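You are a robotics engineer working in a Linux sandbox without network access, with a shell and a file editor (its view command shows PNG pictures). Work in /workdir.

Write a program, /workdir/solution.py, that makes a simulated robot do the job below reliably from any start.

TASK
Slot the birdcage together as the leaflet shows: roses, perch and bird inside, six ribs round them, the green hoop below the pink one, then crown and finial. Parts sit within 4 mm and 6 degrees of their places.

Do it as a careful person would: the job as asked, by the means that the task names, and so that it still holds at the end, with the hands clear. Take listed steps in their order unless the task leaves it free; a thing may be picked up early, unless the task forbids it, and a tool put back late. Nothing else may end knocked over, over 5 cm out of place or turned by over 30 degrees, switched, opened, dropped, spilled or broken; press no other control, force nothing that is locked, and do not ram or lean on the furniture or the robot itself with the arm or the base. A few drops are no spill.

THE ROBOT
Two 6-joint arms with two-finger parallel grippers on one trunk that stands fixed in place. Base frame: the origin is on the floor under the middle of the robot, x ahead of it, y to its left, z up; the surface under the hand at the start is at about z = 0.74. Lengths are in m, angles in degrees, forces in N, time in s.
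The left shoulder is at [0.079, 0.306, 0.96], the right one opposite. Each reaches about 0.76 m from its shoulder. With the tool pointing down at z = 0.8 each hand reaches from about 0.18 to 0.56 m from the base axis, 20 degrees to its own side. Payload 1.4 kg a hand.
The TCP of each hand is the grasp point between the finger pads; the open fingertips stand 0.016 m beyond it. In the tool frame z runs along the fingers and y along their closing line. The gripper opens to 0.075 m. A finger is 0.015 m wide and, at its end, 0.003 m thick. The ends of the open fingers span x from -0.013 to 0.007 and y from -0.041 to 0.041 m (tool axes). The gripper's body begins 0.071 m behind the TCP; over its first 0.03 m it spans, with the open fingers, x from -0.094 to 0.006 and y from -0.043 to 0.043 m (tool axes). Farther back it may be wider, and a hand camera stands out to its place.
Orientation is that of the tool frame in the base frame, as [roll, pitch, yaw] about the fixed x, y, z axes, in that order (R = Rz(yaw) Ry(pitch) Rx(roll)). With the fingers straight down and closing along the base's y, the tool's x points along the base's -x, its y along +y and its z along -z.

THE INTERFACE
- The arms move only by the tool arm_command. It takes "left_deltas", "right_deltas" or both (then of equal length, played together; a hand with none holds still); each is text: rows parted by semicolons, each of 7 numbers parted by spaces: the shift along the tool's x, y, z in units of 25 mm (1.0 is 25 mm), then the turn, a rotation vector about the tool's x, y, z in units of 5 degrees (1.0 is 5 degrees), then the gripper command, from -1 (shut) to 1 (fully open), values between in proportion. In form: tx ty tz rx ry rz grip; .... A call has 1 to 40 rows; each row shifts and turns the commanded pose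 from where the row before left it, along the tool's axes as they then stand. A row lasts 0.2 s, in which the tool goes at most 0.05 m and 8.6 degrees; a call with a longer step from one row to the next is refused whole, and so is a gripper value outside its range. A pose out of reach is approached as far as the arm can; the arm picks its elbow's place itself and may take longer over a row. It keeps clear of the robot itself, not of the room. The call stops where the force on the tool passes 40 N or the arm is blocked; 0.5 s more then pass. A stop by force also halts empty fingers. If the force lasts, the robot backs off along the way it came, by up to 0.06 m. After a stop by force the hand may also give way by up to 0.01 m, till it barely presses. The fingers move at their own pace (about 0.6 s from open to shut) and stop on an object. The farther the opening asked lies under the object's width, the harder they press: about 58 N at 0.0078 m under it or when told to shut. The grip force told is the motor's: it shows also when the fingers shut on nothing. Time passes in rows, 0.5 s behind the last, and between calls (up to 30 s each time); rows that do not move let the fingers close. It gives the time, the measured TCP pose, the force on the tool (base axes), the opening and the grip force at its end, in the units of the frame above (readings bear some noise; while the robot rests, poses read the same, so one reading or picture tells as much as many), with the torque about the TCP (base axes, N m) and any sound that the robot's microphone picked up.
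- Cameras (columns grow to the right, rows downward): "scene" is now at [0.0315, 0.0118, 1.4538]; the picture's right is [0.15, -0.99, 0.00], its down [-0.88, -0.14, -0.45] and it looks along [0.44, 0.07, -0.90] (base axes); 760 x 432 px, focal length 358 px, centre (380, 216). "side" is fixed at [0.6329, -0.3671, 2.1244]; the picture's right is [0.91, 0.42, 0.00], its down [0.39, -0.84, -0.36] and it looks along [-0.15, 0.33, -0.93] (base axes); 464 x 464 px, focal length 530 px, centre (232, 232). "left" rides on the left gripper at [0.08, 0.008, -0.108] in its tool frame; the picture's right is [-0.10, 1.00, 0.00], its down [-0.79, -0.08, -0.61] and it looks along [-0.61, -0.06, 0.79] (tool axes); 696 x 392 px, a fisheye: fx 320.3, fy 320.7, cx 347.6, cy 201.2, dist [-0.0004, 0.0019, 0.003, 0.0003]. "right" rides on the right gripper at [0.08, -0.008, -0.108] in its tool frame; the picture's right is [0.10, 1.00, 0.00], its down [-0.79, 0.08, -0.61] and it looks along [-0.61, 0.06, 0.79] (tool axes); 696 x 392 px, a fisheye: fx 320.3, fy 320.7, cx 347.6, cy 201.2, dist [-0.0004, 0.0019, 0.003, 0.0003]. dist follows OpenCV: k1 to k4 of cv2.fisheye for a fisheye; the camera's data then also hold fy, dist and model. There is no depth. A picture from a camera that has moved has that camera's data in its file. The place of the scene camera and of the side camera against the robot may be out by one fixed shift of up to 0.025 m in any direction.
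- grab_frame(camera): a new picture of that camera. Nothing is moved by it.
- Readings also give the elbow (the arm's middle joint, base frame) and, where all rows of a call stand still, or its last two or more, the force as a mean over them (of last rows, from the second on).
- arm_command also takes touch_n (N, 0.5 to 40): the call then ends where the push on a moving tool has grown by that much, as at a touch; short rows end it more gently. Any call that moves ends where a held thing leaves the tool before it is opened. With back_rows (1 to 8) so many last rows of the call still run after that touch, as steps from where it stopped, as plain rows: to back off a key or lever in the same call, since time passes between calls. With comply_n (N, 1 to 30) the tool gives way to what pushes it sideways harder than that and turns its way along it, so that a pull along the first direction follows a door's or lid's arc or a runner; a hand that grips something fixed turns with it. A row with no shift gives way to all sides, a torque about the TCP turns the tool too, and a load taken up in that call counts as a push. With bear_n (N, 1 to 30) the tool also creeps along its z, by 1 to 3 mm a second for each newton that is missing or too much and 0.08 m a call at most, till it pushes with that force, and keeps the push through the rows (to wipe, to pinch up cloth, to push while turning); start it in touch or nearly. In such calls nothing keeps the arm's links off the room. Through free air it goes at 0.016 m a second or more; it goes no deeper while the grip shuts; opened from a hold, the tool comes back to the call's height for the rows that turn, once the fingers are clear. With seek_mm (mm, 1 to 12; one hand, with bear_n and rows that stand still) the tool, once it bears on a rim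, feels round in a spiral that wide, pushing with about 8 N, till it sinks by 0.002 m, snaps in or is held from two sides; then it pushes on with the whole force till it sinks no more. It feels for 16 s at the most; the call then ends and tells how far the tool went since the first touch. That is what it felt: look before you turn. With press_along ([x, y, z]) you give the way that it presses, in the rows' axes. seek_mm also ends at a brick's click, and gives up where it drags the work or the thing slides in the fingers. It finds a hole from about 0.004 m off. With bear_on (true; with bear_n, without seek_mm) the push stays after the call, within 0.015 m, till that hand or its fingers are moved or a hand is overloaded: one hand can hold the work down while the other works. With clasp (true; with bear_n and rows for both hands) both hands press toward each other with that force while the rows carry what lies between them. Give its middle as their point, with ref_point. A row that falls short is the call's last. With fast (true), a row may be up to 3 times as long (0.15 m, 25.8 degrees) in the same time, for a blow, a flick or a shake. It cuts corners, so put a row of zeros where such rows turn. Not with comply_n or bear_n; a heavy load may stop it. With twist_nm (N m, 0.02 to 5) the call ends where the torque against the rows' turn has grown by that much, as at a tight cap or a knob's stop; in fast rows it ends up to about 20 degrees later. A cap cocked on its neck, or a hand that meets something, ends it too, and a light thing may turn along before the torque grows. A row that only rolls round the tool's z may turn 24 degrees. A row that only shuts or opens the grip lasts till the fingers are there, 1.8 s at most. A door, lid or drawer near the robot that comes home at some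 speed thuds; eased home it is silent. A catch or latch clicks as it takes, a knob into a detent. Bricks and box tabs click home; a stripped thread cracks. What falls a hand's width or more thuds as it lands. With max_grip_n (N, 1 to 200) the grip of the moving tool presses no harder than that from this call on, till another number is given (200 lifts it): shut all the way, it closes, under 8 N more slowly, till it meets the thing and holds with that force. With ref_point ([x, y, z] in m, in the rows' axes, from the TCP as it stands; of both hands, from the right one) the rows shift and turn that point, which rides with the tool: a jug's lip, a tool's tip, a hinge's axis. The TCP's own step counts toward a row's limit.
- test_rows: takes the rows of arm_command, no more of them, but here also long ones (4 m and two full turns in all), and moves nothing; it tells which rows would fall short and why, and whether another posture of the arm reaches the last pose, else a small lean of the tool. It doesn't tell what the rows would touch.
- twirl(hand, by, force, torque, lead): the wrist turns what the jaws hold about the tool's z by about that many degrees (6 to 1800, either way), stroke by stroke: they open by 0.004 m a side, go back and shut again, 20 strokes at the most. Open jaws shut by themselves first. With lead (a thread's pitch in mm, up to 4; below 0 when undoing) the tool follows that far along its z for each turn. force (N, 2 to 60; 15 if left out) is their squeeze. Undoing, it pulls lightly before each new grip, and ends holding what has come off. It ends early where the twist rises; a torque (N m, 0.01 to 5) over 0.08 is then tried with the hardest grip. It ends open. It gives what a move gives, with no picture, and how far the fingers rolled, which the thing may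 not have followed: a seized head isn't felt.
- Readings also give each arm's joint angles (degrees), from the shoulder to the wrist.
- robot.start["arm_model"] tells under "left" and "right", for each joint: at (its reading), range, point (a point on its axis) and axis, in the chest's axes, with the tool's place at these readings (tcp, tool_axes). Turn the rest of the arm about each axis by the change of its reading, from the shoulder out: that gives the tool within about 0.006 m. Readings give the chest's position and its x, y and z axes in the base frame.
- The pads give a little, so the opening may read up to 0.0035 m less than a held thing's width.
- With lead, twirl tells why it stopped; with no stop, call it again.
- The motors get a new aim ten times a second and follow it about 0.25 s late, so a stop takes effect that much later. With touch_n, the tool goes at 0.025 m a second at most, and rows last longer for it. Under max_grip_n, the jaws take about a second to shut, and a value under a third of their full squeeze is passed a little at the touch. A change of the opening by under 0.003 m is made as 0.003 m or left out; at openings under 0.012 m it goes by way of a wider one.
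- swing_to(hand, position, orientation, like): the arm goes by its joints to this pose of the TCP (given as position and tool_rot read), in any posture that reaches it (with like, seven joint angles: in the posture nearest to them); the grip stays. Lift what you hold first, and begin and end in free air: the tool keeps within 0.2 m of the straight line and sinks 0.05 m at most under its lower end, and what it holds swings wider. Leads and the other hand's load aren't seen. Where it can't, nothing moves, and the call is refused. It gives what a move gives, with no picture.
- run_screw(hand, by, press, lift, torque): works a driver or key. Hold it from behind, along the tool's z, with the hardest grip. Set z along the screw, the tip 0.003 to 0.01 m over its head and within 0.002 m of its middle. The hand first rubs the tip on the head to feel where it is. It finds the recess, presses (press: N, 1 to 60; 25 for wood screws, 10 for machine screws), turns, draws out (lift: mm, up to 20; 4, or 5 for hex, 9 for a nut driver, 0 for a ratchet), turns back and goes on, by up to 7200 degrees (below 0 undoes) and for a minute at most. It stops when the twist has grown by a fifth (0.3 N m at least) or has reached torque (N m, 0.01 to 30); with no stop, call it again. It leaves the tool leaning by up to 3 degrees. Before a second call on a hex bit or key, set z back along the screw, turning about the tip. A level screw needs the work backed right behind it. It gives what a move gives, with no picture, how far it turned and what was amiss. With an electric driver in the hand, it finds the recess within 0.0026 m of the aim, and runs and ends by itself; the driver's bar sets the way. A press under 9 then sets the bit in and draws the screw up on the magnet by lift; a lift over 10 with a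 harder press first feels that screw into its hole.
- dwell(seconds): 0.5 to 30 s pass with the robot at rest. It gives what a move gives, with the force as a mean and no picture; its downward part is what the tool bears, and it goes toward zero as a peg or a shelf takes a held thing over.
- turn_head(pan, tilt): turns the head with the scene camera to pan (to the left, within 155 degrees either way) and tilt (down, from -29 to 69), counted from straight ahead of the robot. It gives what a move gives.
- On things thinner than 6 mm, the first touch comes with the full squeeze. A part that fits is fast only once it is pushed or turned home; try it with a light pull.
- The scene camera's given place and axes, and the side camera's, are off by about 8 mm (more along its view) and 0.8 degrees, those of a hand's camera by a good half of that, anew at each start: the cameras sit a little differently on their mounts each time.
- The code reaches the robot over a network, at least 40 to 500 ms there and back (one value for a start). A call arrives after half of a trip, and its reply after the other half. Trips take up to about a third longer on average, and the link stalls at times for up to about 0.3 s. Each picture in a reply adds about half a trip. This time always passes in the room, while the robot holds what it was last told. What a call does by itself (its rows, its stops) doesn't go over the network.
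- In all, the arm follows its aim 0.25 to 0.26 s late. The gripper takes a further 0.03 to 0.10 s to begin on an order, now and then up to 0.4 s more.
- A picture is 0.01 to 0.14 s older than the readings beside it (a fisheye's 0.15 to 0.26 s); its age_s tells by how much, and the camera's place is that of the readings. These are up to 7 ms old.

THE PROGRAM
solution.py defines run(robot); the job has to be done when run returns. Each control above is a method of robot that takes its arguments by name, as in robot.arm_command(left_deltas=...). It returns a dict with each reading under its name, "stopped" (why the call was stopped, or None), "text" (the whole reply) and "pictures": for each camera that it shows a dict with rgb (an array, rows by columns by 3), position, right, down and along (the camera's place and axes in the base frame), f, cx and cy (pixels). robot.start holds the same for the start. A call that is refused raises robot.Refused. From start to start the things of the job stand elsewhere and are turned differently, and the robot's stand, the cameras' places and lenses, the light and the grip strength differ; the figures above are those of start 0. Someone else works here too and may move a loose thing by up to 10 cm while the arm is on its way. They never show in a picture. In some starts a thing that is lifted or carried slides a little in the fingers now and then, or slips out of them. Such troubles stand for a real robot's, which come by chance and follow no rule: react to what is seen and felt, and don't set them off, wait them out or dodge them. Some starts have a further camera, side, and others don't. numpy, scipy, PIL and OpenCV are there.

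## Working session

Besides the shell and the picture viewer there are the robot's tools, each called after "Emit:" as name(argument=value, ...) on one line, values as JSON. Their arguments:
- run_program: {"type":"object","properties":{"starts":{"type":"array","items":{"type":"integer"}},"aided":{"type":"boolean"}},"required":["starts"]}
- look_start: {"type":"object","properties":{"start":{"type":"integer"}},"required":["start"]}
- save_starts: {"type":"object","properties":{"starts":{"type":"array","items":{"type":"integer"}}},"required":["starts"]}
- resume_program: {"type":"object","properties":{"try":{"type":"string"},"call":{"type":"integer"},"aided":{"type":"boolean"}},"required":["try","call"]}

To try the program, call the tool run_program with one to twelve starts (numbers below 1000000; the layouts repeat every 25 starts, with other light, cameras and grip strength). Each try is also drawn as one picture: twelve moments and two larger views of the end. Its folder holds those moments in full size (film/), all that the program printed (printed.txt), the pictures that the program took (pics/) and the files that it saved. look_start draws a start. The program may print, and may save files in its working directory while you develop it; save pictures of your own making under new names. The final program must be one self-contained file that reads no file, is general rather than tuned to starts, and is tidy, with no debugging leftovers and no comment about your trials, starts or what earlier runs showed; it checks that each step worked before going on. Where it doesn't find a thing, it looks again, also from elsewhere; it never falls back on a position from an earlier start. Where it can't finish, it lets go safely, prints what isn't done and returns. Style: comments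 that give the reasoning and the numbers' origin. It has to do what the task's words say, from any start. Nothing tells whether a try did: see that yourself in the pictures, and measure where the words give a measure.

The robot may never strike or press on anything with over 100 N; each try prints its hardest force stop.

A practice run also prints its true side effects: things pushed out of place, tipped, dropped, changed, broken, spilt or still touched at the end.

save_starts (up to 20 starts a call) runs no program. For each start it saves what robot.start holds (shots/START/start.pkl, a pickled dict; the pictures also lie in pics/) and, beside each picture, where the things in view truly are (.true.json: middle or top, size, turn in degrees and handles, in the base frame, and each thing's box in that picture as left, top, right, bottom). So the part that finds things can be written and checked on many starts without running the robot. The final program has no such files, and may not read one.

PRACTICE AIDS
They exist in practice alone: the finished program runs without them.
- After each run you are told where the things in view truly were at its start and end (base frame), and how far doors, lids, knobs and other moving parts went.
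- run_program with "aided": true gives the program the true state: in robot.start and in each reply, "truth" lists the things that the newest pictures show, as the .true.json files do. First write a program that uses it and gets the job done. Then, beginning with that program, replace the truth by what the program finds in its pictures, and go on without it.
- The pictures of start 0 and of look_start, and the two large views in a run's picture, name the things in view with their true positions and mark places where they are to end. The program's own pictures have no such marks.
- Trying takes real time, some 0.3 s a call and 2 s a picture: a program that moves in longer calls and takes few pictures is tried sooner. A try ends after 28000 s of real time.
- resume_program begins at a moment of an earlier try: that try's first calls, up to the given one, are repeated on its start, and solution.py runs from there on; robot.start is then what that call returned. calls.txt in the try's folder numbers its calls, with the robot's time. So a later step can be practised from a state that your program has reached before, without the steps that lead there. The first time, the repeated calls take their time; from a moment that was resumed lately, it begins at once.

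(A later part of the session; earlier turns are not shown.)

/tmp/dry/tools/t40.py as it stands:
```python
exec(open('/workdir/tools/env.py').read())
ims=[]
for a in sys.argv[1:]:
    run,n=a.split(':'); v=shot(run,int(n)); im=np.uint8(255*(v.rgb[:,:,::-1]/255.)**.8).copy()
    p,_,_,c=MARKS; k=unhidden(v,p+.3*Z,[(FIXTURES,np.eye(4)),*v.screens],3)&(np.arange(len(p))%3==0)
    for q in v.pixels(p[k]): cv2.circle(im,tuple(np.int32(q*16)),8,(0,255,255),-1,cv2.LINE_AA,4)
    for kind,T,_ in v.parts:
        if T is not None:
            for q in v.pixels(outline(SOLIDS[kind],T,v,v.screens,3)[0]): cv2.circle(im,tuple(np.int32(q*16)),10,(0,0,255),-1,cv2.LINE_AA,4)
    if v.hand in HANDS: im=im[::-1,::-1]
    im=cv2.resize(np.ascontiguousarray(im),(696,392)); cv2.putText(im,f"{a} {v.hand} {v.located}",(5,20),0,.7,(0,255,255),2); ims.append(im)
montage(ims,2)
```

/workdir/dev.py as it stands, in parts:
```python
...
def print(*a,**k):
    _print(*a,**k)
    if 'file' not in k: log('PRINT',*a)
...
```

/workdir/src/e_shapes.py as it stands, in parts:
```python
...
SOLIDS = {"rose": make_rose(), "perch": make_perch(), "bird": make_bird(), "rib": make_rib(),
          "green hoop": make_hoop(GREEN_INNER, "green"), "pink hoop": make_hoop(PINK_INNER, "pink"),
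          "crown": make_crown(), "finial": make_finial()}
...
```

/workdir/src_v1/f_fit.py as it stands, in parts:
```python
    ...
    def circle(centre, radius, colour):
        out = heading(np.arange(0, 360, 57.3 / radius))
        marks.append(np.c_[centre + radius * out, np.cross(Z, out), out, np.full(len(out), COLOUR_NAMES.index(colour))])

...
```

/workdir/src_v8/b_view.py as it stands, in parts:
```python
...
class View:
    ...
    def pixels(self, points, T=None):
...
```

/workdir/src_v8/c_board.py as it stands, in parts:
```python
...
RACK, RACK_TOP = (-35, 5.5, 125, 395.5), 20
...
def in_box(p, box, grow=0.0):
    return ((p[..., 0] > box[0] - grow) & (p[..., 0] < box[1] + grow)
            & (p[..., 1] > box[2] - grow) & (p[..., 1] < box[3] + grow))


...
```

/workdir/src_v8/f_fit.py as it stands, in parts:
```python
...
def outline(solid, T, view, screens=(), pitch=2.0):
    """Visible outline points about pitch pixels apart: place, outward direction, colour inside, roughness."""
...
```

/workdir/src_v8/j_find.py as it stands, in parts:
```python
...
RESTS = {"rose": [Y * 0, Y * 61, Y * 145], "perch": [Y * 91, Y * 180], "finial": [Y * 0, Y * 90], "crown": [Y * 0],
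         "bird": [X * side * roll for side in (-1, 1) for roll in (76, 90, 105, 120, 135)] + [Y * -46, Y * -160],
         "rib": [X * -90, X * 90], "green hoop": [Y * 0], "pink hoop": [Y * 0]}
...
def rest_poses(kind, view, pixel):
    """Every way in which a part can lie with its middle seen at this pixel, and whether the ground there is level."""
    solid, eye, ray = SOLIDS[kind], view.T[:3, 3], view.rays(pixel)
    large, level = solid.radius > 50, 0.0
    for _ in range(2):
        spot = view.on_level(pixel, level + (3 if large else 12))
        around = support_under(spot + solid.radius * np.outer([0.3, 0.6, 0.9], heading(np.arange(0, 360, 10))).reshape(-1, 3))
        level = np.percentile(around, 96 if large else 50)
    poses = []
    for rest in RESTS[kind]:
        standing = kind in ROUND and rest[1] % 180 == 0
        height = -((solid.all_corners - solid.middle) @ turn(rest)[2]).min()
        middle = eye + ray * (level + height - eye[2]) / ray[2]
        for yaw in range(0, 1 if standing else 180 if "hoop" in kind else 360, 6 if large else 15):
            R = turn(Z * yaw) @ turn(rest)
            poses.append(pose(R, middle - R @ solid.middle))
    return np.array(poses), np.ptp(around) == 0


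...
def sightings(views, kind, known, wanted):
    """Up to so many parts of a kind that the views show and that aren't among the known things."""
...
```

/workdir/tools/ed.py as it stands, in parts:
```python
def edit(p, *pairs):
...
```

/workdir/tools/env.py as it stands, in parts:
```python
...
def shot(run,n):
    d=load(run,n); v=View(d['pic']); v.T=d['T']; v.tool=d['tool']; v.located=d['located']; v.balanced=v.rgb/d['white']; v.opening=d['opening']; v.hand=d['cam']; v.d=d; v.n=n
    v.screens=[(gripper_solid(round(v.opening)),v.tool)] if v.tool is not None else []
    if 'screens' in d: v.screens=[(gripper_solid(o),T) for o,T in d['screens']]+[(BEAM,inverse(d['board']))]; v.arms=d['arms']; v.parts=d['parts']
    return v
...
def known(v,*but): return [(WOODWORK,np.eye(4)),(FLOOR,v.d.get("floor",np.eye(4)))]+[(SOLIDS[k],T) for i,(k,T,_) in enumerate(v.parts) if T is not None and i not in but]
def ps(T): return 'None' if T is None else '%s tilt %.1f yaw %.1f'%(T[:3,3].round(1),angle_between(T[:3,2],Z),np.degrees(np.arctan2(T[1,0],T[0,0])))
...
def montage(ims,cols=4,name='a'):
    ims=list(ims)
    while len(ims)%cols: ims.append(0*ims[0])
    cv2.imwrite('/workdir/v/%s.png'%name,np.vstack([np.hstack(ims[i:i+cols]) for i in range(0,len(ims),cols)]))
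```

```bash
cd /workdir; cat tools/t40.py tools/env.py; du -sh runs; ls runs | tail -30; du -sh --apparent-size runs/* 2>/dev/null| sort -h | tail; df -h /workdir /tmp
```

```text
exec(open('/workdir/tools/env.py').read())
ims=[]
for a in sys.argv[1:]:
    raw=a.endswith('r'); run,n=a.rstrip('r').split(':'); v=shot(run,int(n)); im=np.uint8(255*(v.rgb[:,:,::-1]/255.)**.8).copy()
    h=v.d['hold']
    for i,(kind,T,_) in enumerate([] if raw else v.parts):
        if h and h[1]==i: T=v.d['screens'][HANDS.index(h[0])][1]@h[2]
        if T is not None:
            for q in v.pixels(outline(SOLIDS[kind],T,v,v.screens,4)[0]): cv2.circle(im,tuple(np.int32(q*16)),8,(0,0,255),-1,cv2.LINE_AA,4)
    if v.hand in HANDS: im=im[::-1,::-1]
    im=cv2.resize(np.ascontiguousarray(im),(696,392)); cv2.putText(im,f"{a} {v.hand} {v.located}",(5,20),0,.7,(0,255,255),2); ims.append(im)
montage(ims,2)
import sys,glob,pickle,time,json,os
for _f in sorted(glob.glob('/workdir/src/*.py')): exec(compile(open(_f).read(),_f,'exec'))
np.set_printoptions(precision=2,suppress=True,linewidth=200)
_o=dict(globals()); exec(open('/workdir/tools/old_board.py').read(),_o); old_locate=_o['locate_camera']
def rundir(run):
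    a=str(run).split('s'); return sorted(glob.glob(f'/workdir/runs/{int(a[0]):03d}_start'+(a[1] if len(a)>1 else '*')))[0]
def load(run,n): return pickle.load(open(f'{rundir(run)}/shot{int(n):03d}.pkl','rb'))
def start(s): return pickle.load(open(f'/workdir/shots/{s}/start.pkl','rb'))
def truth(s):
    out={}
    for f in sorted(glob.glob(f'/workdir/shots/{s%25}/pics/*.true.json')):
        for t in json.load(open(f))['things']: out[(t['name'],tuple(t['centre']))]=t
    return list(out.values())
def true_board(s):
    t=[t for t in truth(s) if t['name']=='green hoop'][0]; c=np.array(t['centre'])*1000
    return pose(p=[c[0]-10,c[1]+187,746])
def read_pose(rd,h): return pose(Rotation.from_euler('xyz',rd[h+'_tool_rot'],degrees=True).as_matrix(),np.array(rd[h+'_position'])*1000)
_s=open('/workdir/tools/meas.py').read(); exec(_s[_s.index('def ortho'):_s.index('def loc6')])
def loc(run,n):
    d=load(run,n); v=View(d['pic']); B=true_board(int(rundir(run).split('start')[1])); g=inverse(B)@v.told
    r=old_locate(v,g,(12,3)); v.T=r[0] if r else g; v.ok=r is not None; v.read=d['read']; v.tool=inverse(B)@read_pose(d['read'],d['cam']) if d['cam'] in('left','right') else None; v.guess=g; v.hand=d['cam']
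    v.opening=d['read'][d['cam']+'_grip_width']*1000 if d['cam'] in HANDS else 0; balance(v)
    return v
def balance(v):
    w=white_of(v); v.balanced=v.rgb/(w if w is not None else np.float32([180,180,180])); return v
def overlay(v,items,centre,half=34,S=300,screens=(),gamma=.75,dots=True):
    c=v.pixels(centre); h=half*v.f[0]/np.linalg.norm(centre-v.T[:3,3]); k=2*h/S; sg=-1 if v.dist is not None else 1
    im=cv2.warpAffine(v.rgb[:,:,::-1].copy(),np.array([[sg*k,0,c[0]-sg*h],[0,sg*k,c[1]-sg*h]]),(S,S),flags=cv2.INTER_CUBIC|cv2.WARP_INVERSE_MAP)
    im=np.uint8(255*np.clip(im/255,0,1)**gamma).copy()
    for j,(solid,T) in enumerate(items):
        for p in (v.pixels(outline(solid,T,v,[*v.screens,*screens],2.5)[0])-c)*sg/k+S/2: cv2.circle(im,tuple(np.int32(p*16)),12,((0,0,255),(0,255,255),(255,255,0))[j%3],-1,cv2.LINE_AA,4)
    return im
def shot(run,n):
    d=load(run,n); v=View(d['pic']); v.T=d['T']; v.tool=d['tool']; v.located=d['located']; v.balanced=v.rgb/d['white']; v.opening=d['opening']; v.hand=d['cam']; v.d=d; v.n=n
    v.screens=[(gripper_solid(round(v.opening)),v.tool)] if v.tool is not None else []
    if 'screens' in d: v.screens=[(gripper_solid(o),T) for o,T in d['screens']]+[(BEAM,inverse(d['board']))]; v.arms=d['arms']; v.parts=d['parts']
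    return v
def calls(run):
    f=open(rundir(run)+'/calls.pkl','rb'); out=[]
    while True:
        try: out.append(pickle.load(f))
        except EOFError: return out

def known(v,*but): return [(WOODWORK,np.eye(4)),(FLOOR,v.d.get("floor",np.eye(4)))]+[(SOLIDS[k],T) for i,(k,T,_) in enumerate(v.parts) if T is not None and i not in but]
def ps(T): return 'None' if T is None else '%s tilt %.1f yaw %.1f'%(T[:3,3].round(1),angle_between(T[:3,2],Z),np.degrees(np.arctan2(T[1,0],T[0,0])))
def th(T): z=T[:3,2]; return '%d/%d/r%d'%(round(angle_between(z,-Z)),round(np.degrees(np.arctan2(z[1],z[0]))),round(T[2,0]*10))
def gs(s): return '%s w%s @%s %s open %s c%.1f'%(s.hand[0],s.grasp and s.grasp.width,s.grasp and carry(s.grasp.G,Z*7).round().astype(int).tolist(),th(s.tool) if s.tool is not None else '',s.opening,s.cost)
def montage(ims,cols=4,name='a'):
    ims=list(ims)
    while len(ims)%cols: ims.append(0*ims[0])
    cv2.imwrite('/workdir/v/%s.png'%name,np.vstack([np.hstack(ims[i:i+cols]) for i in range(0,len(ims),cols)]))
2.8G	runs
018_start59
018_start60
018_start62
018_start63
018_start65
018_start79
019_start26
019_start34
019_start37
019_start50
019_start56
019_start68
019_start70
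019_start71
020_start43
020_start45
020_start55
020_start61
020_start67
020_start73
020_start84
020_start87
021_start35
021_start67
021_start69
021_start76
022_start35
022_start69
022_start76
022_start94
42M	runs/021_start76
190M	runs/017_start27
225M	runs/017_start46
236M	runs/017_start31
271M	runs/022_start76
274M	runs/022_start69
301M	runs/021_start67
304M	runs/022_start94
318M	runs/021_start69
336M	runs/022_start35
Filesystem      Size  Used Avail Use% Mounted on
/dev/vda        252G  4.3G   77G   6% /
/dev/vda        252G  4.3G   77G   6% /
```

```bash
cd /workdir; grep -nE "DROP|FILL|PRINT|CAGE|BOARD|SHORT" runs/022_start69/log.txt | head -70; sed -n 1,30p src/a_geom.py; cat tools/t86.py; grep -n "def at_rest" -A25 src/*.py
```

```text
9:   40 FILL 5 rib t=7
25:  103 DROP at [-15.9 -13.8  72.5] tilt 22.3 yaw -113.7 axis 59
29:  113 PRINT Trying again, as test drop
54:  246 PRINT Trying again, as neither hand can get at the rib
112:  480 FILL 6 rib t=148
132:  556 DROP at [ 26.9  -9.9 249.1] tilt 8.2 yaw -108.2
136:  568 PRINT Trying again, as test drop
165:  697 PRINT Trying again, as the rib is no longer where it was
202:  879 PRINT Trying again, as neither hand can get at the rib
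219:  911 PRINT Trying again, as neither hand can get at the rib
236:  938 PRINT Trying again, as neither hand can get at the rib
253:  961 PRINT Trying again, as neither hand can get at the rib
287: 1056 PRINT Trying again, as abandoned
312: 1169 DROP at [ -74.9 -184.1  227.9] tilt 76.2 yaw 37.2 axis 129
316: 1179 PRINT Trying again, as test drop
421: 1610 FILL 7 rib t=510
436: 1681 DROP at [-36.   34.8  76.7] tilt 8.5 yaw -153.8
440: 1691 PRINT Trying again, as test drop
470: 1818 PRINT Trying again, as the rib is no longer where it was
500: 1974 PRINT Trying again, as the rib is no longer where it was
530: 2121 PRINT Trying again, as the rib is no longer where it was
560: 2270 PRINT Trying again, as the rib is no longer where it was
590: 2443 PRINT Trying again, as the rib is no longer where it was
620: 2604 PRINT Trying again, as the rib is no longer where it was
647: 2741 PRINT Trying again, as abandoned
670: 2828 DROP at [-14.3  81.6  88.4] tilt 8.6 yaw -159.4
674: 2839 PRINT Trying again, as test drop
701: 2951 PRINT Trying again, as the rib is no longer where it was
import collections
import contextlib
import copy
import functools
import itertools
import re

import cv2
import numpy as np
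from scipy.linalg import block_diag
from scipy.ndimage import minimum_filter1d
from scipy.spatial import ConvexHull, cKDTree
from scipy.spatial.distance import cdist
from scipy.spatial.transform import Rotation

# ----------------------------------------------------------------------------------------------
# Poses. Lengths are in mm and angles in degrees throughout; a pose is a 4 x 4 matrix.
# ----------------------------------------------------------------------------------------------

X, Y, Z = np.eye(3)


def unit(v):
    v = np.asarray(v, float)
    return v / (np.linalg.norm(v, axis=-1, keepdims=True) + 1e-12)


def turn(vector):
    """Rotation matrix of a rotation vector in degrees."""
    return cv2.Rodrigues(np.radians(np.asarray(vector, float)))[0]
# dry run of the ghost and the flat pick
src=open('/workdir/tools/t46.py').read(); exec(src[:src.index("if __name__")])
for n in map(int,sys.argv[1:]):
    DICE=np.random.default_rng(n); J=Dry(n%25)
    for k in range(5): p=J.loose(PLACES[k][0])[0]; p.T=PLACES[k][1]; p.place=k
    drops=[]
    def insert(n_,st):
        if len(drops)<3:
            g=J.rig; J.travel(st.hand,shifted(st.tool,Z*35)); g.robot.block[st.hand]=0; g.set_jaws(st.hand,0); drops.append(J.hold.part); raise Trouble('test drop')
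        Dry.insert(J,n_,st)
    J.insert=insert
    def search(kind=None,earlier=()):
        print('[tool',J.rig.tool('left')[:3,3].round(),J.rig.tool('right')[:3,3].round(),']')
        p=drops[-1]; p.T=pose(turn(Z*DICE.uniform(60,120))@turn(X*90),[-100,DICE.choice([250,-230]),2]); print('lies',ps(p.T)); return True
    J.search=search
    _sh=J.rig.shift
    def shift(h,*o,**k):
        if k.get('pace')==3: print('[feel',np.round(o,1),']',end=' ')
        return _sh(h,*o,**k)
    J.rig.shift=shift
    try: J.assemble(); J.finish()
    except SystemExit as e: print(e)
    print('\nDONE',sum(p.place is not None for p in J.parts))
src/k_plan.py:170:def at_rest(kind, T, eye):
src/k_plan.py-171-    """A fitted pose of a loose part, set right by what is known of how things lie. eye is where it was seen from."""
src/k_plan.py-172-    solid, axis = SOLIDS[kind], T[:3, 2]
src/k_plan.py-173-    if kind in ROUND:
src/k_plan.py-174-        # Its spin is free, and is chosen so that its y is level. A tilt that is close to a rest is that rest.
src/k_plan.py-175-        tilt, level = angle_between(axis, Z), np.ptp(support_under(carry(T, solid.skin(5.0)))) == 0
src/k_plan.py-176-        rest = min((rest[1] for rest in RESTS[kind]), key=lambda rest: abs(rest - tilt))
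src/k_plan.py-177-        tilt = rest if abs(rest - tilt) < 5 and (level or rest % 180 == 0) else tilt
src/k_plan.py-178-        R = turn(Z * np.degrees(np.arctan2(axis[1], axis[0])) * (tilt % 180 != 0)) @ turn(Y * tilt)
src/k_plan.py-179-        T = pose(R, carry(T, solid.middle) - R @ solid.middle)
src/k_plan.py-180-    if kind in PEG_DEPTH and axis[2] > 0.97 and T[2, 3] - support_under(T[:3, 3]) < 4:
src/k_plan.py-181-        return T                                                                # its peg is in a hole
src/k_plan.py-182-    # A picture tells the distance least well, so the part slides along the line of sight till it just touches.
src/k_plan.py-183-    points = carry(T, np.vstack([solid.skin(), solid.all_corners]))
src/k_plan.py-184-    sunk, afloat = ((points[:, 2] - support_under(points, grow)).min() for grow in (-2.5, 2.5))
src/k_plan.py-185-    sight = unit(eye - T[:3, 3])
src/k_plan.py-186-    return shifted(T, -(sunk if -8 < sunk < 0 else afloat if 0 < afloat < 3 else 0) * sight / max(sight[2], 0.5))
src/k_plan.py-187-
src/k_plan.py-188-
src/k_plan.py-189-def vantages(room, hand, now, points, screens, balls, across, shunned):
src/k_plan.py-190-    """Tool poses from which a hand's camera sees these points past screens and balls, best first.
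src/k_plan.py-191-
src/k_plan.py-192-    With across, a direction from which another camera looks, the best ones look at right angles to that.
src/k_plan.py-193-    shunned are tool poses to keep away from."""
src/k_plan.py-194-    turns = np.array([tool_turn(*angles) for angles in itertools.product(range(-180, 180, 15), range(0, 61, 12))])
src/k_plan.py-195-    poses, costs, middle = [], [], points.mean(0)
```

```bash
cd /workdir; cat src/e_shapes.py; cat exp.py; cat dev.py
```

```text
# ----------------------------------------------------------------------------------------------
# Shapes. Everything is a union of convex pieces, which serves for outlines, for what hides what, and
# for clearance. Sizes come from close pictures taken against the mat's grid. A part's origin is the
# point where it sits when it is in its place, z up.
# ----------------------------------------------------------------------------------------------

# Colours after white balance, as log(red/green), log(blue/green), their spreads, and a range of log brightness.
COLOURS = {
    "white": (0.00, 0.03, 0.10, 0.10, -1.2, 0.6),
    "shaded": (0.00, 0.02, 0.13, 0.13, -3.0, 0.6),          # white, which between the fingers may look nearly black
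    "dark": (0.00, 0.00, 0.15, 0.15, -3.0, -1.0),
    "hole": (0.00, 0.00, 0.15, 0.15, -3.0, -0.6),
    "mat": (-0.36, -0.11, 0.10, 0.08, -1.9, -0.3),
    "gold": (0.22, -0.70, 0.16, 0.25, -1.6, 0.4),
    "wood": (0.15, -0.22, 0.14, 0.16, -1.6, 0.4),
    "orange": (0.35, -0.60, 0.20, 0.30, -1.5, 0.3),
    "blue": (-0.45, 0.30, 0.22, 0.14, -1.6, 0.3),
    "rose": (0.48, 0.25, 0.22, 0.14, -2.2, 0.3),
    "stem": (-0.10, -0.35, 0.18, 0.20, -2.8, -0.9),
    "pink": (0.33, 0.08, 0.13, 0.07, -1.5, 0.4),
    "green": (-0.22, -0.26, 0.10, 0.09, -1.5, 0.4),
}
COLOUR_NAMES = list(COLOURS)
COLOUR_TABLE = np.array(list(COLOURS.values()), np.float32)


class Solid:
    """pieces: (corner points, colour). rough(points) tells by how many mm the real outline may stray."""

    def __init__(self, pieces, rough=None):
        hulls = [ConvexHull(corners) for corners, _ in pieces]
        self.corners = [h.points[h.vertices] for h in hulls]
        self.planes = [np.unique(h.equations.round(5), axis=0) for h in hulls]
        self.colours = np.array([COLOUR_NAMES.index(colour) for _, colour in pieces])
        self.middles = np.array([(c.min(0) + c.max(0)) / 2 for c in self.corners])
        self.radii = np.array([np.linalg.norm(c - m, axis=1).max() for c, m in zip(self.corners, self.middles)])
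        self.all_corners = np.vstack(self.corners)
        self.middle = (self.all_corners.min(0) + self.all_corners.max(0)) / 2
        self.radius = np.linalg.norm(self.all_corners - self.middle, axis=1).max()
        self.rough = rough or (lambda points: np.zeros(len(points)))
        self._triangles = np.vstack([h.points[h.simplices] for h in hulls])
        self._skins = {}

    def skin(self, spacing=2.5):
        """Points on the surface, about one to a cube of that size."""
        if spacing not in self._skins:
            sides = self._triangles[:, 1:] - self._triangles[:, :1]
            area = np.linalg.norm(np.cross(sides[:, 0], sides[:, 1]), axis=1) / 2
            dice = np.random.default_rng(0)
            which = dice.choice(len(area), int(6 * area.sum() / spacing ** 2), p=area / area.sum())
            points = np.einsum("nk,nkj->nj", dice.dirichlet((1, 1, 1), len(which)), self._triangles[which])
            self._skins[spacing] = points[np.unique(np.round(points / spacing), axis=0, return_index=True)[1]]
        return self._skins[spacing]

    def cast(self, T, eye, rays):
        """How far each ray goes till it meets the solid at pose T, and the colour that it meets (-1: none)."""
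        eye, rays = (eye - T[:3, 3]) @ T[:3, :3], rays @ T[:3, :3]
        distance, colour = np.full(len(rays), np.inf), np.full(len(rays), -1)
        if not np.any(np.sum((self.middle - eye) ** 2) - (rays @ (self.middle - eye)) ** 2 < self.radius ** 2):
            return distance, colour
        offsets = self.middles - eye
        along = rays @ offsets.T
        near = (np.sum(offsets ** 2, 1) - along ** 2 < self.radii ** 2) & (along > -self.radii)
        for k in np.nonzero(near.any(0))[0]:
            those, planes = np.nonzero(near[:, k])[0], self.planes[k]
            slope = rays[those] @ planes[:, :3].T
            at = -(planes[:, :3] @ eye + planes[:, 3]) / np.where(slope == 0, 1e-12, slope)
            enters, leaves = np.where(slope < 0, at, 0).max(1), np.where(slope >= 0, at, np.inf).min(1)
            hit = (enters < leaves) & (enters < distance[those])
            distance[those[hit]], colour[those[hit]] = enters[hit], self.colours[k]
        return distance, colour


def lathe(profile, sides=20):
    """Corners of a body of revolution; profile is (z, radius) pairs. The polygon has the circle's mean radius."""
    ring = heading(np.arange(sides) * 360 / sides) * (1 + (np.pi / sides) ** 2 / 3)
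    return np.vstack([ring * r + Z * z for z, r in profile])


def block(x, y, z):
    return np.array(list(itertools.product(x, y, z)), float)


def egg(centre, radii, pitch=0.0):
    ball = lathe([(np.sin(a), np.cos(a)) for a in np.radians(np.arange(-80, 81, 20))], 16) * 1.01
    return ball * radii @ turn(-Y * pitch).T + centre


def peg(radius, length, colour="wood"):
    return lathe([(-length, 0.5 * radius), (0.25 * radius - length, 0.85 * radius),
                  (0.6 * radius - length, radius), (0.5, radius)], 12), colour


def make_rose():
    return Solid([peg(2.25, 8, "stem"), (lathe([(0, 6.1), (2, 6.1), (5, 4.8), (7, 4.8)]), "stem"),
                  (lathe([(7, 5.5), (9.5, 8.8), (13, 11.6), (16.5, 13.2), (20, 10.5), (24, 5.5)]), "rose")],
                 rough=lambda p: np.interp(p[:, 2], [6, 13], [0, 1.5]))


def make_perch():
    return Solid([peg(3.5, 10), (lathe([(0, 9), (3.5, 9), (6.5, 6)]), "gold"),
                  (lathe([(6, 6), (18, 6.8), (37, 5.8)]), "gold"), (lathe([(37, 5.8), (42, 8), (51, 8)]), "gold")])


def make_bird():
    tail = np.vstack([block([-13], [-4.5, 4.5], [11, 13.5]), block([-26], [-6, 6], [17, 19.5])])
    beak = lathe([(0, 2.2), (6.5, 0.3)], 8) @ turn(Y * 90).T + [19.5, 0, 26]
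    return Solid([peg(2.5, 8), (lathe([(0, 6), (5, 5)]), "gold"), (egg([1, 0, 14], [17, 10, 11], 20), "blue"),
                  (egg([13.5, 0, 26.7], [7.2, 7.2, 7.2]), "blue"), (beak, "orange"), (tail, "blue"),
                  (egg([-2, 8.8, 15], [13, 2.2, 6], 10), "blue"), (egg([-2, -8.8, 15], [13, 2.2, 6], 10), "blue")])


def make_finial(colour="white", peg_colour="wood"):
    return Solid([peg(2.5, 8, peg_colour), (lathe([(0, 6.5), (2, 6.5), (5, 3.5)]), colour),
                  (lathe([(5, 3.5), (8, 6), (12, 7.7), (15, 8), (19, 7.4), (24, 5.2), (28, 2.5)]), colour),
                  (lathe([(28, 2.5), (29.5, 3.6), (32, 0.6)], 12), colour)])


def make_crown():
    return Solid([(lathe([(0, 27.5), (11, 27.5), (15, 25), (18.5, 18), (20.5, 9), (21, 3)], 36), "gold")])


# A rib, as rungs from its outer to its inner edge: (distance from the cage's axis, height over the floor).
RIB_RUNGS = np.array([
    [66, -18, 50, -18], [66, 0, 50, 0], [72, 0, 44.2, 0], [72, 2.5, 44.2, 2.5], [72, 7, 52.7, 7], [72, 25, 54.7, 25],
    [72, 35, 55, 35], [66, 35, 55, 35], [66, 42, 55.2, 42], [66, 70, 52.7, 70], [66, 87, 51.3, 87],
    [60, 87, 51.3, 87], [60, 105, 50.7, 105], [57.7, 119, 48.7, 117], [51.5, 131, 43.7, 127],
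    [42, 142, 33.7, 137], [30.7, 149.5, 21.7, 143], [30.7, 155, 11, 144.5], [20.2, 155, 11, 155],
    [20.2, 161, 11, 161], [17.7, 164.7, 11, 165]])
RIB_THICKNESS = 4


def make_rib():
    """The origin is the middle of the tab at the shoulder; x points out of the cage."""
    pieces = []
    for low, high in zip(RIB_RUNGS, RIB_RUNGS[1:]):
        if (low[1::2] != high[1::2]).any():
            quad = np.r_[low, high].reshape(4, 2)
            pieces.append(([(r - SLOT_RADIUS, side * RIB_THICKNESS / 2, z) for r, z in quad for side in (-1, 1)], "white"))
    return Solid(pieces)


def make_hoop(inner, colour):
    """A flat ring 6 mm thick with a scalloped rim and two tabs along x."""
    pieces = [([heading(a + b) * r + Z * z for b in (-5, 5) for r in (inner + 0.15, inner + 10.5) for z in (0, 6)], colour)
              for a in range(0, 360, 10)]
    pieces += [(block([side * (inner + 8), side * (inner + 35)], [-7, 7], [0, 6]), colour) for side in (-1, 1)]
    return Solid(pieces, rough=lambda p: 1.0 * (np.abs(np.hypot(p[:, 0], p[:, 1]) - inner - 10.5) < 2))


GREEN_INNER, PINK_INNER = 66.5, 60.5
SOLIDS = {"rose": make_rose(), "perch": make_perch(), "bird": make_bird(), "rib": make_rib(),
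          "green hoop": make_hoop(GREEN_INNER, "green"), "pink hoop": make_hoop(PINK_INNER, "pink"),
          "crown": make_crown(), "finial": make_finial()}
HELD_FINIAL = make_finial("shaded", "shaded")

WOODWORK = Solid([(block(box[:2], box[2:], [0, top]), "wood") for box, top in BATTENS])
FLOOR = Solid([(lathe([(0, FLOOR_RADIUS), (FLOOR_TOP, FLOOR_RADIUS)], 48), "white"),
               (lathe([(0, FLOOR_RADIUS + 4), (5, FLOOR_RADIUS + 4)], 48), "white")])

# A finger in the tool's frame, from its tip back: z, x of its back edge, thickness. Its front edge is at x = 6.
FINGER = np.array([[16, -5.4, 2.4], [8, -12.6, 3.85], [0, -19.2, 5.3], [-10, -26, 7], [-20, -37, 10.9],
                   [-33, -54, 16.3], [-48, -95, 22.6], [-66, -95, 28]])
FINGER_FRONT, WIDEST = 6, 75
FINGERTIP = np.array([[x, 0, FINGER[0, 0]] for x in (FINGER_FRONT, FINGER[0, 1])])     # the two corners of its end


@functools.lru_cache(64)
def gripper_solid(opening):
    pieces = [(block([-90, 5], [-48, 48], [-88, -62]), "dark"),
              (lathe([(-200, 29), (-88, 29)], 10) - X * 44, "dark")]
    for side in (-1, 1):
        for rows in (FINGER[:4], FINGER[3:6], FINGER[5:]):
            pieces.append(([(x, side * (opening / 2 + y), z) for z, back, thick in rows
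                            for x in (FINGER_FRONT, back) for y in (0, thick)], "dark"))
    return Solid(pieces)
PATIENCE=1500
_run=run
def drop_test(robot,seed):
    """ribs only; each is let fall once on its way"""
    global PATIENCE
    PATIENCE=1150
    dice=np.random.default_rng(seed); dropped=set(); gone=set(); tries=collections.Counter()
    _filling=Job.filling; Job.filling=lambda J,n: True if n is not None and (n<5 or n>10) else _filling(J,n)
    _loose=Job.loose; Job.loose=lambda J,k:[p for p in _loose(J,k) if id(p) not in gone]
    _follow=Rig.follow
    def follow(g,hand,way,**o):
        h=JOB.hold
        if h and h.hand==hand and h.part.kind=='rib' and id(h.part) not in dropped and len(way)>3 and np.linalg.norm(way[0][:3,3]-way[-1][:3,3])>80:
            dropped.add(id(h.part)); k=max(2,int(len(way)*dice.uniform(.25,1.0)))
            _follow(g,hand,way[:k],pace=25); log('DROP at',ps(g.tool(hand)@h.P)); g.set_jaws(hand,25); g.robot.dwell(seconds=1); g.set_jaws(hand,0)
            raise Trouble('test drop')
        return _follow(g,hand,way,**o)
    Rig.follow=follow
    _pp=Job.plan_pick
    def plan_pick(J,n):
        for p in J.loose('rib'):
            if not in_box(p.T[:3,3],RACK) or p.T[2,2]<.9:
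                tries[id(p)]+=1
                if tries[id(p)]>6: gone.add(id(p)); log('ABANDONED',ps(p.T)); raise Trouble('abandoned')
        return _pp(J,n)
    Job.plan_pick=plan_pick
    _regain=Job.regain
    def regain(J):
        p=J.hold and J.hold.part; _regain(J)
    J=Job(robot); J.search(earlier=J.rig.first_views); J.assemble(); J.finish()
def run(robot):
    s=int(os.getcwd().split('start')[-1])
    if robot.start['clock']>0:
        J=restore(open('/workdir/resume.txt').read().strip(),robot); J.assemble(); J.finish()
    elif s in (35,76,69): drop_test(robot,s)
    else: _run(robot)
"""Development harness: loads src, records every call."""
import glob,pickle,time,sys,os,traceback
os.environ['OMP_NUM_THREADS']='1'; os.environ['OPENBLAS_NUM_THREADS']='1'
for _f in sorted(glob.glob('/workdir/src/*.py')): exec(compile(open(_f).read(),_f,'exec'))
cv2.setNumThreads(1)
np.set_printoptions(precision=1,suppress=True,linewidth=200)
_log=open('log.txt','a'); _t0=time.time()
def log(*a):
    print('%5.0f'%(time.time()-_t0),*[('%.2f'%x if isinstance(x,(float,np.floating)) else x) for x in a],file=_log,flush=True)
_print=print
def print(*a,**k):
    _print(*a,**k)
    if 'file' not in k: log('PRINT',*a)
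class Recorder:
    def __init__(s,robot): s._r=robot; s.start=robot.start; s.Refused=robot.Refused; s.calls=0; s.shots=0; s.last=robot.start; s.truth=robot.start.get('truth'); s.f=open('calls.pkl','ab')
    def __getattr__(s,name):
        def call(**k):
            r=getattr(s._r,name)(**k); s.calls+=1
            if r.get('truth'): s.truth=r['truth']
            pickle.dump((name,k,{a:b for a,b in r.items() if a not in('pictures','text')}),s.f); s.f.flush()
            if name=='grab_frame':
                s.shots+=1; s.pic=r['pictures'][k['camera']]
            elif name!='test_rows':
                s.last=r; h='left' if 'left_deltas' in k else 'right'
                o={a:b for a,b in k.items() if not a.endswith('deltas')}
                snd=[l for l in r['text'].split('\n') if 'sound' in l.lower() or 'heard' in l.lower()]
                log('     #%d'%s.calls,name[:3],h[0],k.get(h+'_deltas','').count(';')+1,o or '','F',np.array(r[h+'_wrist_force']).round(0),'w %.1f/%.0fN'%(r[h+'_grip_width']*1000,r[h+'_grip_force']),r['stopped'] or '',*snd,*['SHORT %s'%v for x,v in r.items() if 'reach' in x],*['LEANT '+x for x in r if 'leant' in x])
            return r
        return call
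JOB=None
def th(T): z=T[:3,2]; return '%d/%d/r%d'%(round(angle_between(z,-Z)),round(np.degrees(np.arctan2(z[1],z[0]))),round(T[2,0]*10))
def gs(s): return '%s w%s @%s %s open %s c%.1f'%(s.hand[0],s.grasp and s.grasp.width,s.grasp and carry(s.grasp.G,Z*7).round().astype(int).tolist(),th(s.tool) if s.tool is not None else '',s.opening,s.cost)
def ps(T): return 'None' if T is None else '%s tilt %.1f yaw %.1f'%(T[:3,3],angle_between(T[:3,2],Z),np.degrees(np.arctan2(T[1,0],T[0,0]))) + (' axis %.0f'%np.degrees(np.arctan2(T[1,2],T[0,2])) if T[2,2]<.95 else '')
_look=Rig.look
def look(self,cam,things,cage):
    before=self.tool(cam) if cam in HANDS else None; b0=self.anchor; v=_look(self,cam,things,cage); r=self.robot; v.n=r.shots
    pic=dict(r.pic); pic['rgb']=np.asarray(pic['rgb'],np.uint8)
    pickle.dump(dict(pic=pic,cam=cam,read={k:x for k,x in r.last.items() if k not in('pictures','text')},T=v.T,tool=getattr(v,'tool',None),located=v.located,white=self.white[cam],opening=getattr(v,'opening',0),board=self.board,floor=self.floor,truth=r.truth,call=r.calls,
        screens=[(round(self.opening(h)),self.tool(h)) for h in HANDS],arms=v.arms,parts=[(p.kind,p.T,p.place) for p in JOB.parts],hold=JOB.hold and (JOB.hold.hand,JOB.parts.index(JOB.hold.part),JOB.hold.P)),open('shot%03d.pkl'%r.shots,'wb'))
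    log('     #%d'%r.calls,'shot',r.shots,cam[0],'' if getattr(v,'has_mat',1) else 'NOMAT','NOT LOCATED' if not v.located else '' if before is None else step_between(before,v.tool),'' if b0 is self.anchor else 'BOARD MOVED %s'%step_between(b0,self.anchor)); return v
Rig.look=look
def wrap(name,before=None,after=None):
    f=getattr(Job,name)
    def g(self,*a,**k):
        if before: log('  '+name,before(self,*a,**k))
        r=f(self,*a,**k)
        if after: log('   ='+name,after(self,r,*a,**k))
        return r
    setattr(Job,name,g)
def save(J,tag):
    g=J.rig; h=J.hold
    d=dict(misread=MISREAD,calls=g.robot.calls,shots=g.robot.shots,rig={k:v for k,v in vars(g).items() if k not in('robot','first_views','finger_views','error','reply')},reply={k:v for k,v in g.reply.items() if k!='pictures'},
      error={k:vars(e) for k,e in g.error.items()},parts=[{k:v for k,v in vars(p).items() if k not in('solid','views')} for p in J.parts],hold=h and dict(vars(h),part=J.parts.index(h.part)),
      job={k:v for k,v in vars(J).items() if k not in('rig','hold','parts')})
    pickle.dump(d,open('state%04d.pkl'%g.robot.calls,'wb')); return '%s [state %d] t=%.0f'%(tag,g.robot.calls,g.reply['clock'])
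def restore(path,robot):
    global JOB
    d=pickle.load(open(path,'rb')); J=JOB=Job.__new__(Job); g=J.rig=Rig.__new__(Rig); vars(g).update({'anchor':d['rig']['board'],'blocked':False,'knocks':dict.fromkeys(HANDS,0),**d['rig']}); g.robot=robot; g.reply=robot.last=d['reply']; g.first_views=[]; g.finger_views={h:[None]*4 for h in HANDS}
    MISREAD.update(d.get('misread',{})); robot.calls,robot.shots=d['calls'],d['shots']; g.error={}; vars(J).update({'last_pick':np.eye(4),**d['job']})
    for k,e in d['error'].items(): g.error[k]=ArmError.__new__(ArmError); vars(g.error[k]).update(e)
    J.parts=[Part(p['kind']) for p in d['parts']]
    for p,q in zip(J.parts,d['parts']): vars(p).update(q)
    J.hold=None
    if d['hold']: J.hold=Hold.__new__(Hold); vars(J.hold).update(d['hold']); J.hold.part=J.parts[d['hold']['part']]
    return J
_init=Job.__init__
def init(self,robot):
    global JOB
    JOB=self; _init(self,robot); log('board',ps(self.rig.board))
Job.__init__=init
_n=[None]
def mark(J,n):
    if n!=_n[0]: _n[0]=n; log('FILL',n,PLACES[n][0],'t=%.0f'%J.rig.reply['clock'])
    return save(J,'')
wrap('fetch',mark); wrap('pass_on',mark); wrap('audit',lambda J:save(J,''))
_refit=Job.refit
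def refit(J,p,*a):
    f=_refit(J,p,*a); log('   =refit',p.kind,'sup %.2f n %d'%(f.support,f.count),'off',(f.T-PLACES[p.place][1])[:3,3] if p.place is not None else '',np.round(difference(p.kind,PLACES[p.place][1],f.T)[1],1) if p.place is not None else ps(f.T)); return f
Job.refit=refit
wrap('pick',lambda J,p,s:'%s at %s: %s'%(p.kind,ps(p.T),gs(s)))
wrap('sight',None,lambda J,r,p,v:'%s %s'%(r,ps(p.T)))
wrap('hand_over',lambda J,m:'giver %s %s taker %s c%.1f'%(th(m.giver_tool),m.giver_tool[:3,3].round(),gs(m.taker),m.cost))
wrap('set_down',lambda J,s:gs(s)); wrap('put_down',lambda J:'')
wrap('insert',lambda J,n,s:gs(s))
wrap('search',lambda J,kind=None,earlier=():kind,lambda J,r,*a,**k:'lost %s'%[p.kind for p in J.lost()])
wrap('watch',None,lambda J,r,h,*a:'%s %s %s'%(r,th(J.rig.tool(h)),J.rig.tool(h)[:3,3].round()))
_measure=Job.measure
def measure(J,*w):
    P=J.hold.P; r=_measure(J,*w); h=J.hold; kind=h.part.kind; T=h.part.T
    n=next((k for k in range(len(PLACES)) if not J.filling(k)),0); tip=carry(T,-Z*ENTRY[kind]*(kind in PEG_DEPTH or kind=='rib'))-J.target(n)[:3,3]
    log('   =measure sup %.2f dP %s'%(h.worth,step_between(P,h.P)),'tip %s h %.1f lean %s'%(tip[:2],T[2,3]-J.target(n)[2,3],(turn_of(swing(Z,T[:3,2]))[:2] if kind in ROUND else min((step_between(J.target(n)@t,T)[3:] for t in twins(kind)),key=np.linalg.norm))) if np.hypot(*tip[:2])<25 else ps(T))
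    return r
Job.measure=measure
_fc=Job.follow_cage
def follow_cage(J,v):
    f=J.rig.floor; _fc(J,v)
    if J.rig.floor is not f: log('   CAGE MOVED',ps(J.rig.floor))
Job.follow_cage=follow_cage
_gr=grow_route
def grow_route(*a):
    r=_gr(*a); log('   RRT',r and len(r),r and '%.0f deg'%np.abs(np.diff(r,axis=0)).max(1).sum()); return r
wrap('push',lambda J,h:h)
wrap('verify',None,lambda J,r,p,n,v:'%s off %s'%(p.kind,np.round(difference(p.kind,J.target(n),p.T),1)))
```

```bash
cd /workdir; sed -n 25,56p runs/022_start69/log.txt | cut -c1-200; echo ...; sed -n 436,472p runs/022_start69/log.txt | cut -c1-200; echo ...; sed -n 670,702p runs/022_start69/log.txt | cut -c1-200
```

```text
  103 DROP at [-15.9 -13.8  72.5] tilt 22.3 yaw -113.7 axis 59
  108      #15 arm r 1 {'max_grip_n': 200} F [2. 0. 1.] w 25.1/0N 
  111      #16 dwe r 1 {'seconds': 1} F [ 2.  2. -0.] w 25.1/0N 
  113      #17 arm r 1 {'max_grip_n': 200} F [ 0. -1.  1.] w 0.0/40N 
  113 PRINT Trying again, as test drop
  116      #18 arm r 1 {'max_grip_n': 200} F [ 0. -0.  0.] w 20.0/0N 
  125      #19 arm r 18  F [2. 0. 1.] w 20.0/0N 
  125   search rib
  128      #20 shot 6 l  [ 0.  0. -0.  0. -0.  0.] 
  132      #21 shot 7 r  [-0.2  1.   0.1  0.1 -0.   0.1] 
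  135      #22 shot 8 s   
  159      #23 arm l 7  F [-1.  0. -0.] w 75.1/0N 
  162      #24 shot 9 l  [ 6.5  1.2  0.9 -0.3 -0.7 -0.3] 
  169      #25 arm r 7  F [-1. -1. -0.] w 75.1/0N 
  172      #26 shot 10 r  [ 1.8  0.3 -0.5 -0.1 -0.4 -0.1] 
  188      #27 arm l 8  F [1. 1. 0.] w 75.1/0N 
  192      #28 shot 11 l  [ 1.4 -0.3 -0.5 -0.1 -0.1  0.1] 
  197      #29 arm r 6  F [1. 0. 0.] w 75.1/0N 
  200      #30 shot 12 r  [ 0.8  0.5 -0.3  0.  -0.1 -0.2] 
  206    =search lost []
  206   audit  [state 30] t=68
  206   fetch  [state 30] t=68
  228      #31 arm l 18  F [-2.  0.  0.] w 75.1/0N 
  228    =watch True 36/-15/r-6 [72. 94. 58.]
  231      #32 shot 13 l  [-0.8 -0.4  1.8 -0.2 -0.2  0. ] 
  243      #33 arm r 22  F [-6. -1.  1.] w 75.1/0N 
  243    =watch True 48/75/r-7 [ 48. -13.  94.]
  245      #34 shot 14 r  [ 0.5 -1.5  0.5 -0.4 -0.1 -0.4] 
  246    =sight True [ 9.5 -8.3 27.6] tilt 90.3 yaw -37.4 axis 53
  246 PRINT Trying again, as neither hand can get at the rib
  246   audit  [state 34] t=85
  246   fetch  [state 34] t=85
...
 1681 DROP at [-36.   34.8  76.7] tilt 8.5 yaw -153.8
 1685      #267 arm l 1 {'max_grip_n': 200} F [-0.  0. -1.] w 25.1/0N 
 1689      #268 dwe r 1 {'seconds': 1} F [ 1. -1.  1.] w 32.4/0N 
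 1691      #269 arm l 1 {'max_grip_n': 200} F [ 1. -0. -0.] w 0.0/40N 
 1691 PRINT Trying again, as test drop
 1692      #270 arm l 1 {'max_grip_n': 200} F [-1.  1.  1.] w 20.0/0N 
 1701      #271 arm l 16  F [ 0.  0. -1.] w 20.0/0N 
 1701   search rib
 1703      #272 shot 103 l  [-0.   0.6  0.2  0.3  0.1  0.2] 
 1706      #273 shot 104 r  [-0.3 -0.4  0.1 -0.  -0.  -0.1] 
 1707      #274 shot 105 s   
 1730      #275 arm l 8  F [0. 1. 0.] w 74.8/0N 
 1732      #276 shot 106 l  [-0.2 -0.2  0.2 -0.1 -0.  -0.1] 
 1739      #277 arm r 7  F [-1. -0.  0.] w 74.8/0N 
 1741      #278 shot 107 r  [-0.1  0.3 -0.   0.  -0.   0.1] 
 1755      #279 arm l 8  F [ 2.  0. -0.] w 74.8/0N 
 1756      #280 shot 108 l  [ 0.4  0.1 -0.2 -0.  -0.1  0.1] 
 1761      #281 arm r 7  F [ 1. -0. -2.] w 74.8/0N 
 1763      #282 shot 109 r  [ 0.4 -0.2 -0.1 -0.  -0.1 -0.1] 
 1768    =search lost []
 1768   audit  [state 282] t=562
 1788      #283 arm l 16  F [-4.  1. -1.] w 74.8/0N 
 1788    =watch True 24/0/r-4 [ 23.  76. 171.]
 1790      #284 shot 110 l  [-1.1  2.1 -0.6  0.   0.1  0.2] 
 1802      #285 arm r 22  F [-2.  0.  0.] w 74.8/0N 
 1802    =watch True 48/75/r-7 [ 16. -67. 159.]
 1804      #286 shot 111 r  [-0.9  1.2  0.4  0.  -0.1  0.2] 
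 1804    =refit rib sup 0.65 n 245 off [-0.1  0.   0.1] 0.20
 1805    =refit rib sup 0.67 n 327 off [-0.2  0.1  0.1] 1.10
 1805   fetch  [state 286] t=577
 1805   pick rib at [148.9 165.7  -1.1] tilt 89.0 yaw 110.4 axis -160: l w14 @[1, -10, 77] 29/21/r-5 open 32.0 c5.9
 1814      #287 arm l 6  F [-1. -0. -0.] w 32.1/0N 
 1815      #288 shot 112 l  [ 0.1 -1.3 -0.   0.   0.1 -0.1] 
 1818    =sight False None
 1818 PRINT Trying again, as the rib is no longer where it was
 1818   search rib
 1832      #289 arm l 15  F [2. 1. 1.] w 32.1/0N 
...
 2828 DROP at [-14.3  81.6  88.4] tilt 8.6 yaw -159.4
 2833      #412 arm l 1 {'max_grip_n': 200} F [-1. -0. -0.] w 25.1/0N 
 2836      #413 dwe r 1 {'seconds': 1} F [1. 0. 1.] w 74.8/0N 
 2839      #414 arm l 1 {'max_grip_n': 200} F [-2.  1. -0.] w 0.0/40N 
 2839 PRINT Trying again, as test drop
 2841      #415 arm l 1 {'max_grip_n': 200} F [ 1. -0.  0.] w 20.0/0N 
 2850      #416 arm l 16  F [1. 0. 1.] w 20.0/0N 
 2850   search rib
 2852      #417 shot 176 l  [-0.1 -0.1  0.  -0.   0.  -0. ] 
 2855      #418 shot 177 r  [-0.  -0.2 -0.2  0.  -0.   0.1] 
 2857      #419 shot 178 s   
 2884      #420 arm l 8  F [-1.  0. -0.] w 74.5/0N 
 2886      #421 shot 179 l  [ 0.2  0.1  0.1 -0.  -0.   0. ] 
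 2891      #422 arm r 6  F [1. 0. 0.] w 74.8/0N 
 2893      #423 shot 180 r  [ 0.1  0.3 -0.1 -0.   0.   0. ] 
 2896    =search lost []
 2896   audit  [state 423] t=960
 2910      #424 arm l 10  F [-4.  2. -1.] w 74.5/0N 
 2910    =watch True 24/-1/r-4 [ 22.  74. 173.]
 2912      #425 shot 181 l  [-0.1  0.6  0.1 -0.   0.1  0.1] 
 2920      #426 arm r 11  F [2. 1. 1.] w 74.8/0N 
 2920    =watch True 36/45/r-6 [-29. -61. 201.]
 2922      #427 shot 182 r  [ 0.3 -1.3 -0.2 -0.   0.1 -0.2] 
 2923    =refit rib sup 0.69 n 256 off [-0.4  0.1  0. ] 0.60
 2923    =refit rib sup 0.74 n 297 off [-0.2  0.3  0.4] 0.90
 2923   fetch  [state 427] t=971
 2923   pick rib at [ -7.7 111.   19.2] tilt 78.9 yaw 131.0 axis 41: l w12.5 @[2, -1, 56] 41/44/r-7 open 30.5 c2.5
 2936      #428 arm r 15  F [1. 0. 1.] w 74.8/0N 
 2945      #429 arm l 11  F [-0.  1. -0.] w 30.8/0N 
 2946      #430 shot 183 l  [-0.1  0.2 -0.   0.1  0.  -0.1] 
 2951    =sight False None
 2951 PRINT Trying again, as the rib is no longer where it was
 2951   search rib
```

```bash
cd /workdir; export OMP_NUM_THREADS=1 OPENBLAS_NUM_THREADS=1; cp -r src src_v9
cat > tools/t93.py <<'E'
# sightings of a fallen rib: run:shots,shots ...
exec(open('/workdir/tools/env.py').read())
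ims=[]
for a in sys.argv[1:]:
    run,ns=a.split(':'); vs=[shot(run,int(n)) for n in ns.split(',')]; v=vs[0]
    loose=[i for i,(k,T,pl) in enumerate(v.parts) if k=='rib' and T is not None and pl is None and not (in_box(T[:3,3],RACK) and T[2,2]>.9)]
    kn=known(v,*loose); t=time.time(); f=sightings(vs,'rib',kn,2)
    print(a,'%.1fs'%(time.time()-t),[('%.2f'%s.score,ps(s.T)) for s in f])
    for v in vs[:2]:
        im=np.uint8(255*(v.rgb[:,:,::-1]/255.)**.8).copy()
        for s,c in zip(f,((0,0,255),(0,255,255))):
            for q in v.pixels(outline(SOLIDS['rib'],s.T,v,v.screens,4)[0]): cv2.circle(im,tuple(np.int32(q*16)),8,c,-1,cv2.LINE_AA,4)
        im=np.ascontiguousarray(im[::-1,::-1]); cv2.putText(im,f"{run}:{v.n}",(5,20),0,.7,(0,255,255),2); ims.append(im)
montage(ims,2)
E
python tools/t93.py 22s69:179,180 22s69:183 22s69:40 22s69:108,109 22s69:112
python - <<'E'
exec(open('/workdir/tools/ed.py').read())
edit('src/j_find.py',
('''    poses = []
    for rest in RESTS[kind]:
''','''    poses = []
    # A rib is so narrow that it may as well lie beside what is high there as on it.
    for level, rest in itertools.product({level, around.min()} if kind == "rib" else {level}, RESTS[kind]):
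'''))
E
echo AFTER; python tools/t93.py 22s69:179,180 22s69:183 22s69:40 22s69:108,109 22s69:112
```

```text
22s69:179,180 5.0s [('0.83', '[-107.  -174.1    5.1] tilt 86.8 yaw -170.5'), ('0.70', '[ -2.3 110.4  14.5] tilt 80.2 yaw 130.7')]
22s69:183 3.0s []
22s69:40 3.0s []
22s69:108,109 8.4s [('0.86', '[-106.9 -175.2    5.5] tilt 89.6 yaw -172.0'), ('0.75', '[148.9 165.7  -1.1] tilt 89.0 yaw 110.4')]
22s69:112 1.9s []
AFTER
22s69:179,180 4.4s [('0.83', '[-106.5 -174.7    4.3] tilt 90.7 yaw -172.7'), ('0.63', '[ 83.3 -75.1  27.8] tilt 88.9 yaw -80.2')]
22s69:183 3.7s []
22s69:40 3.4s []
22s69:108,109 10.6s [('0.86', '[-106.7 -174.4    4.7] tilt 89.3 yaw -172.1')]
22s69:112 2.7s []
```

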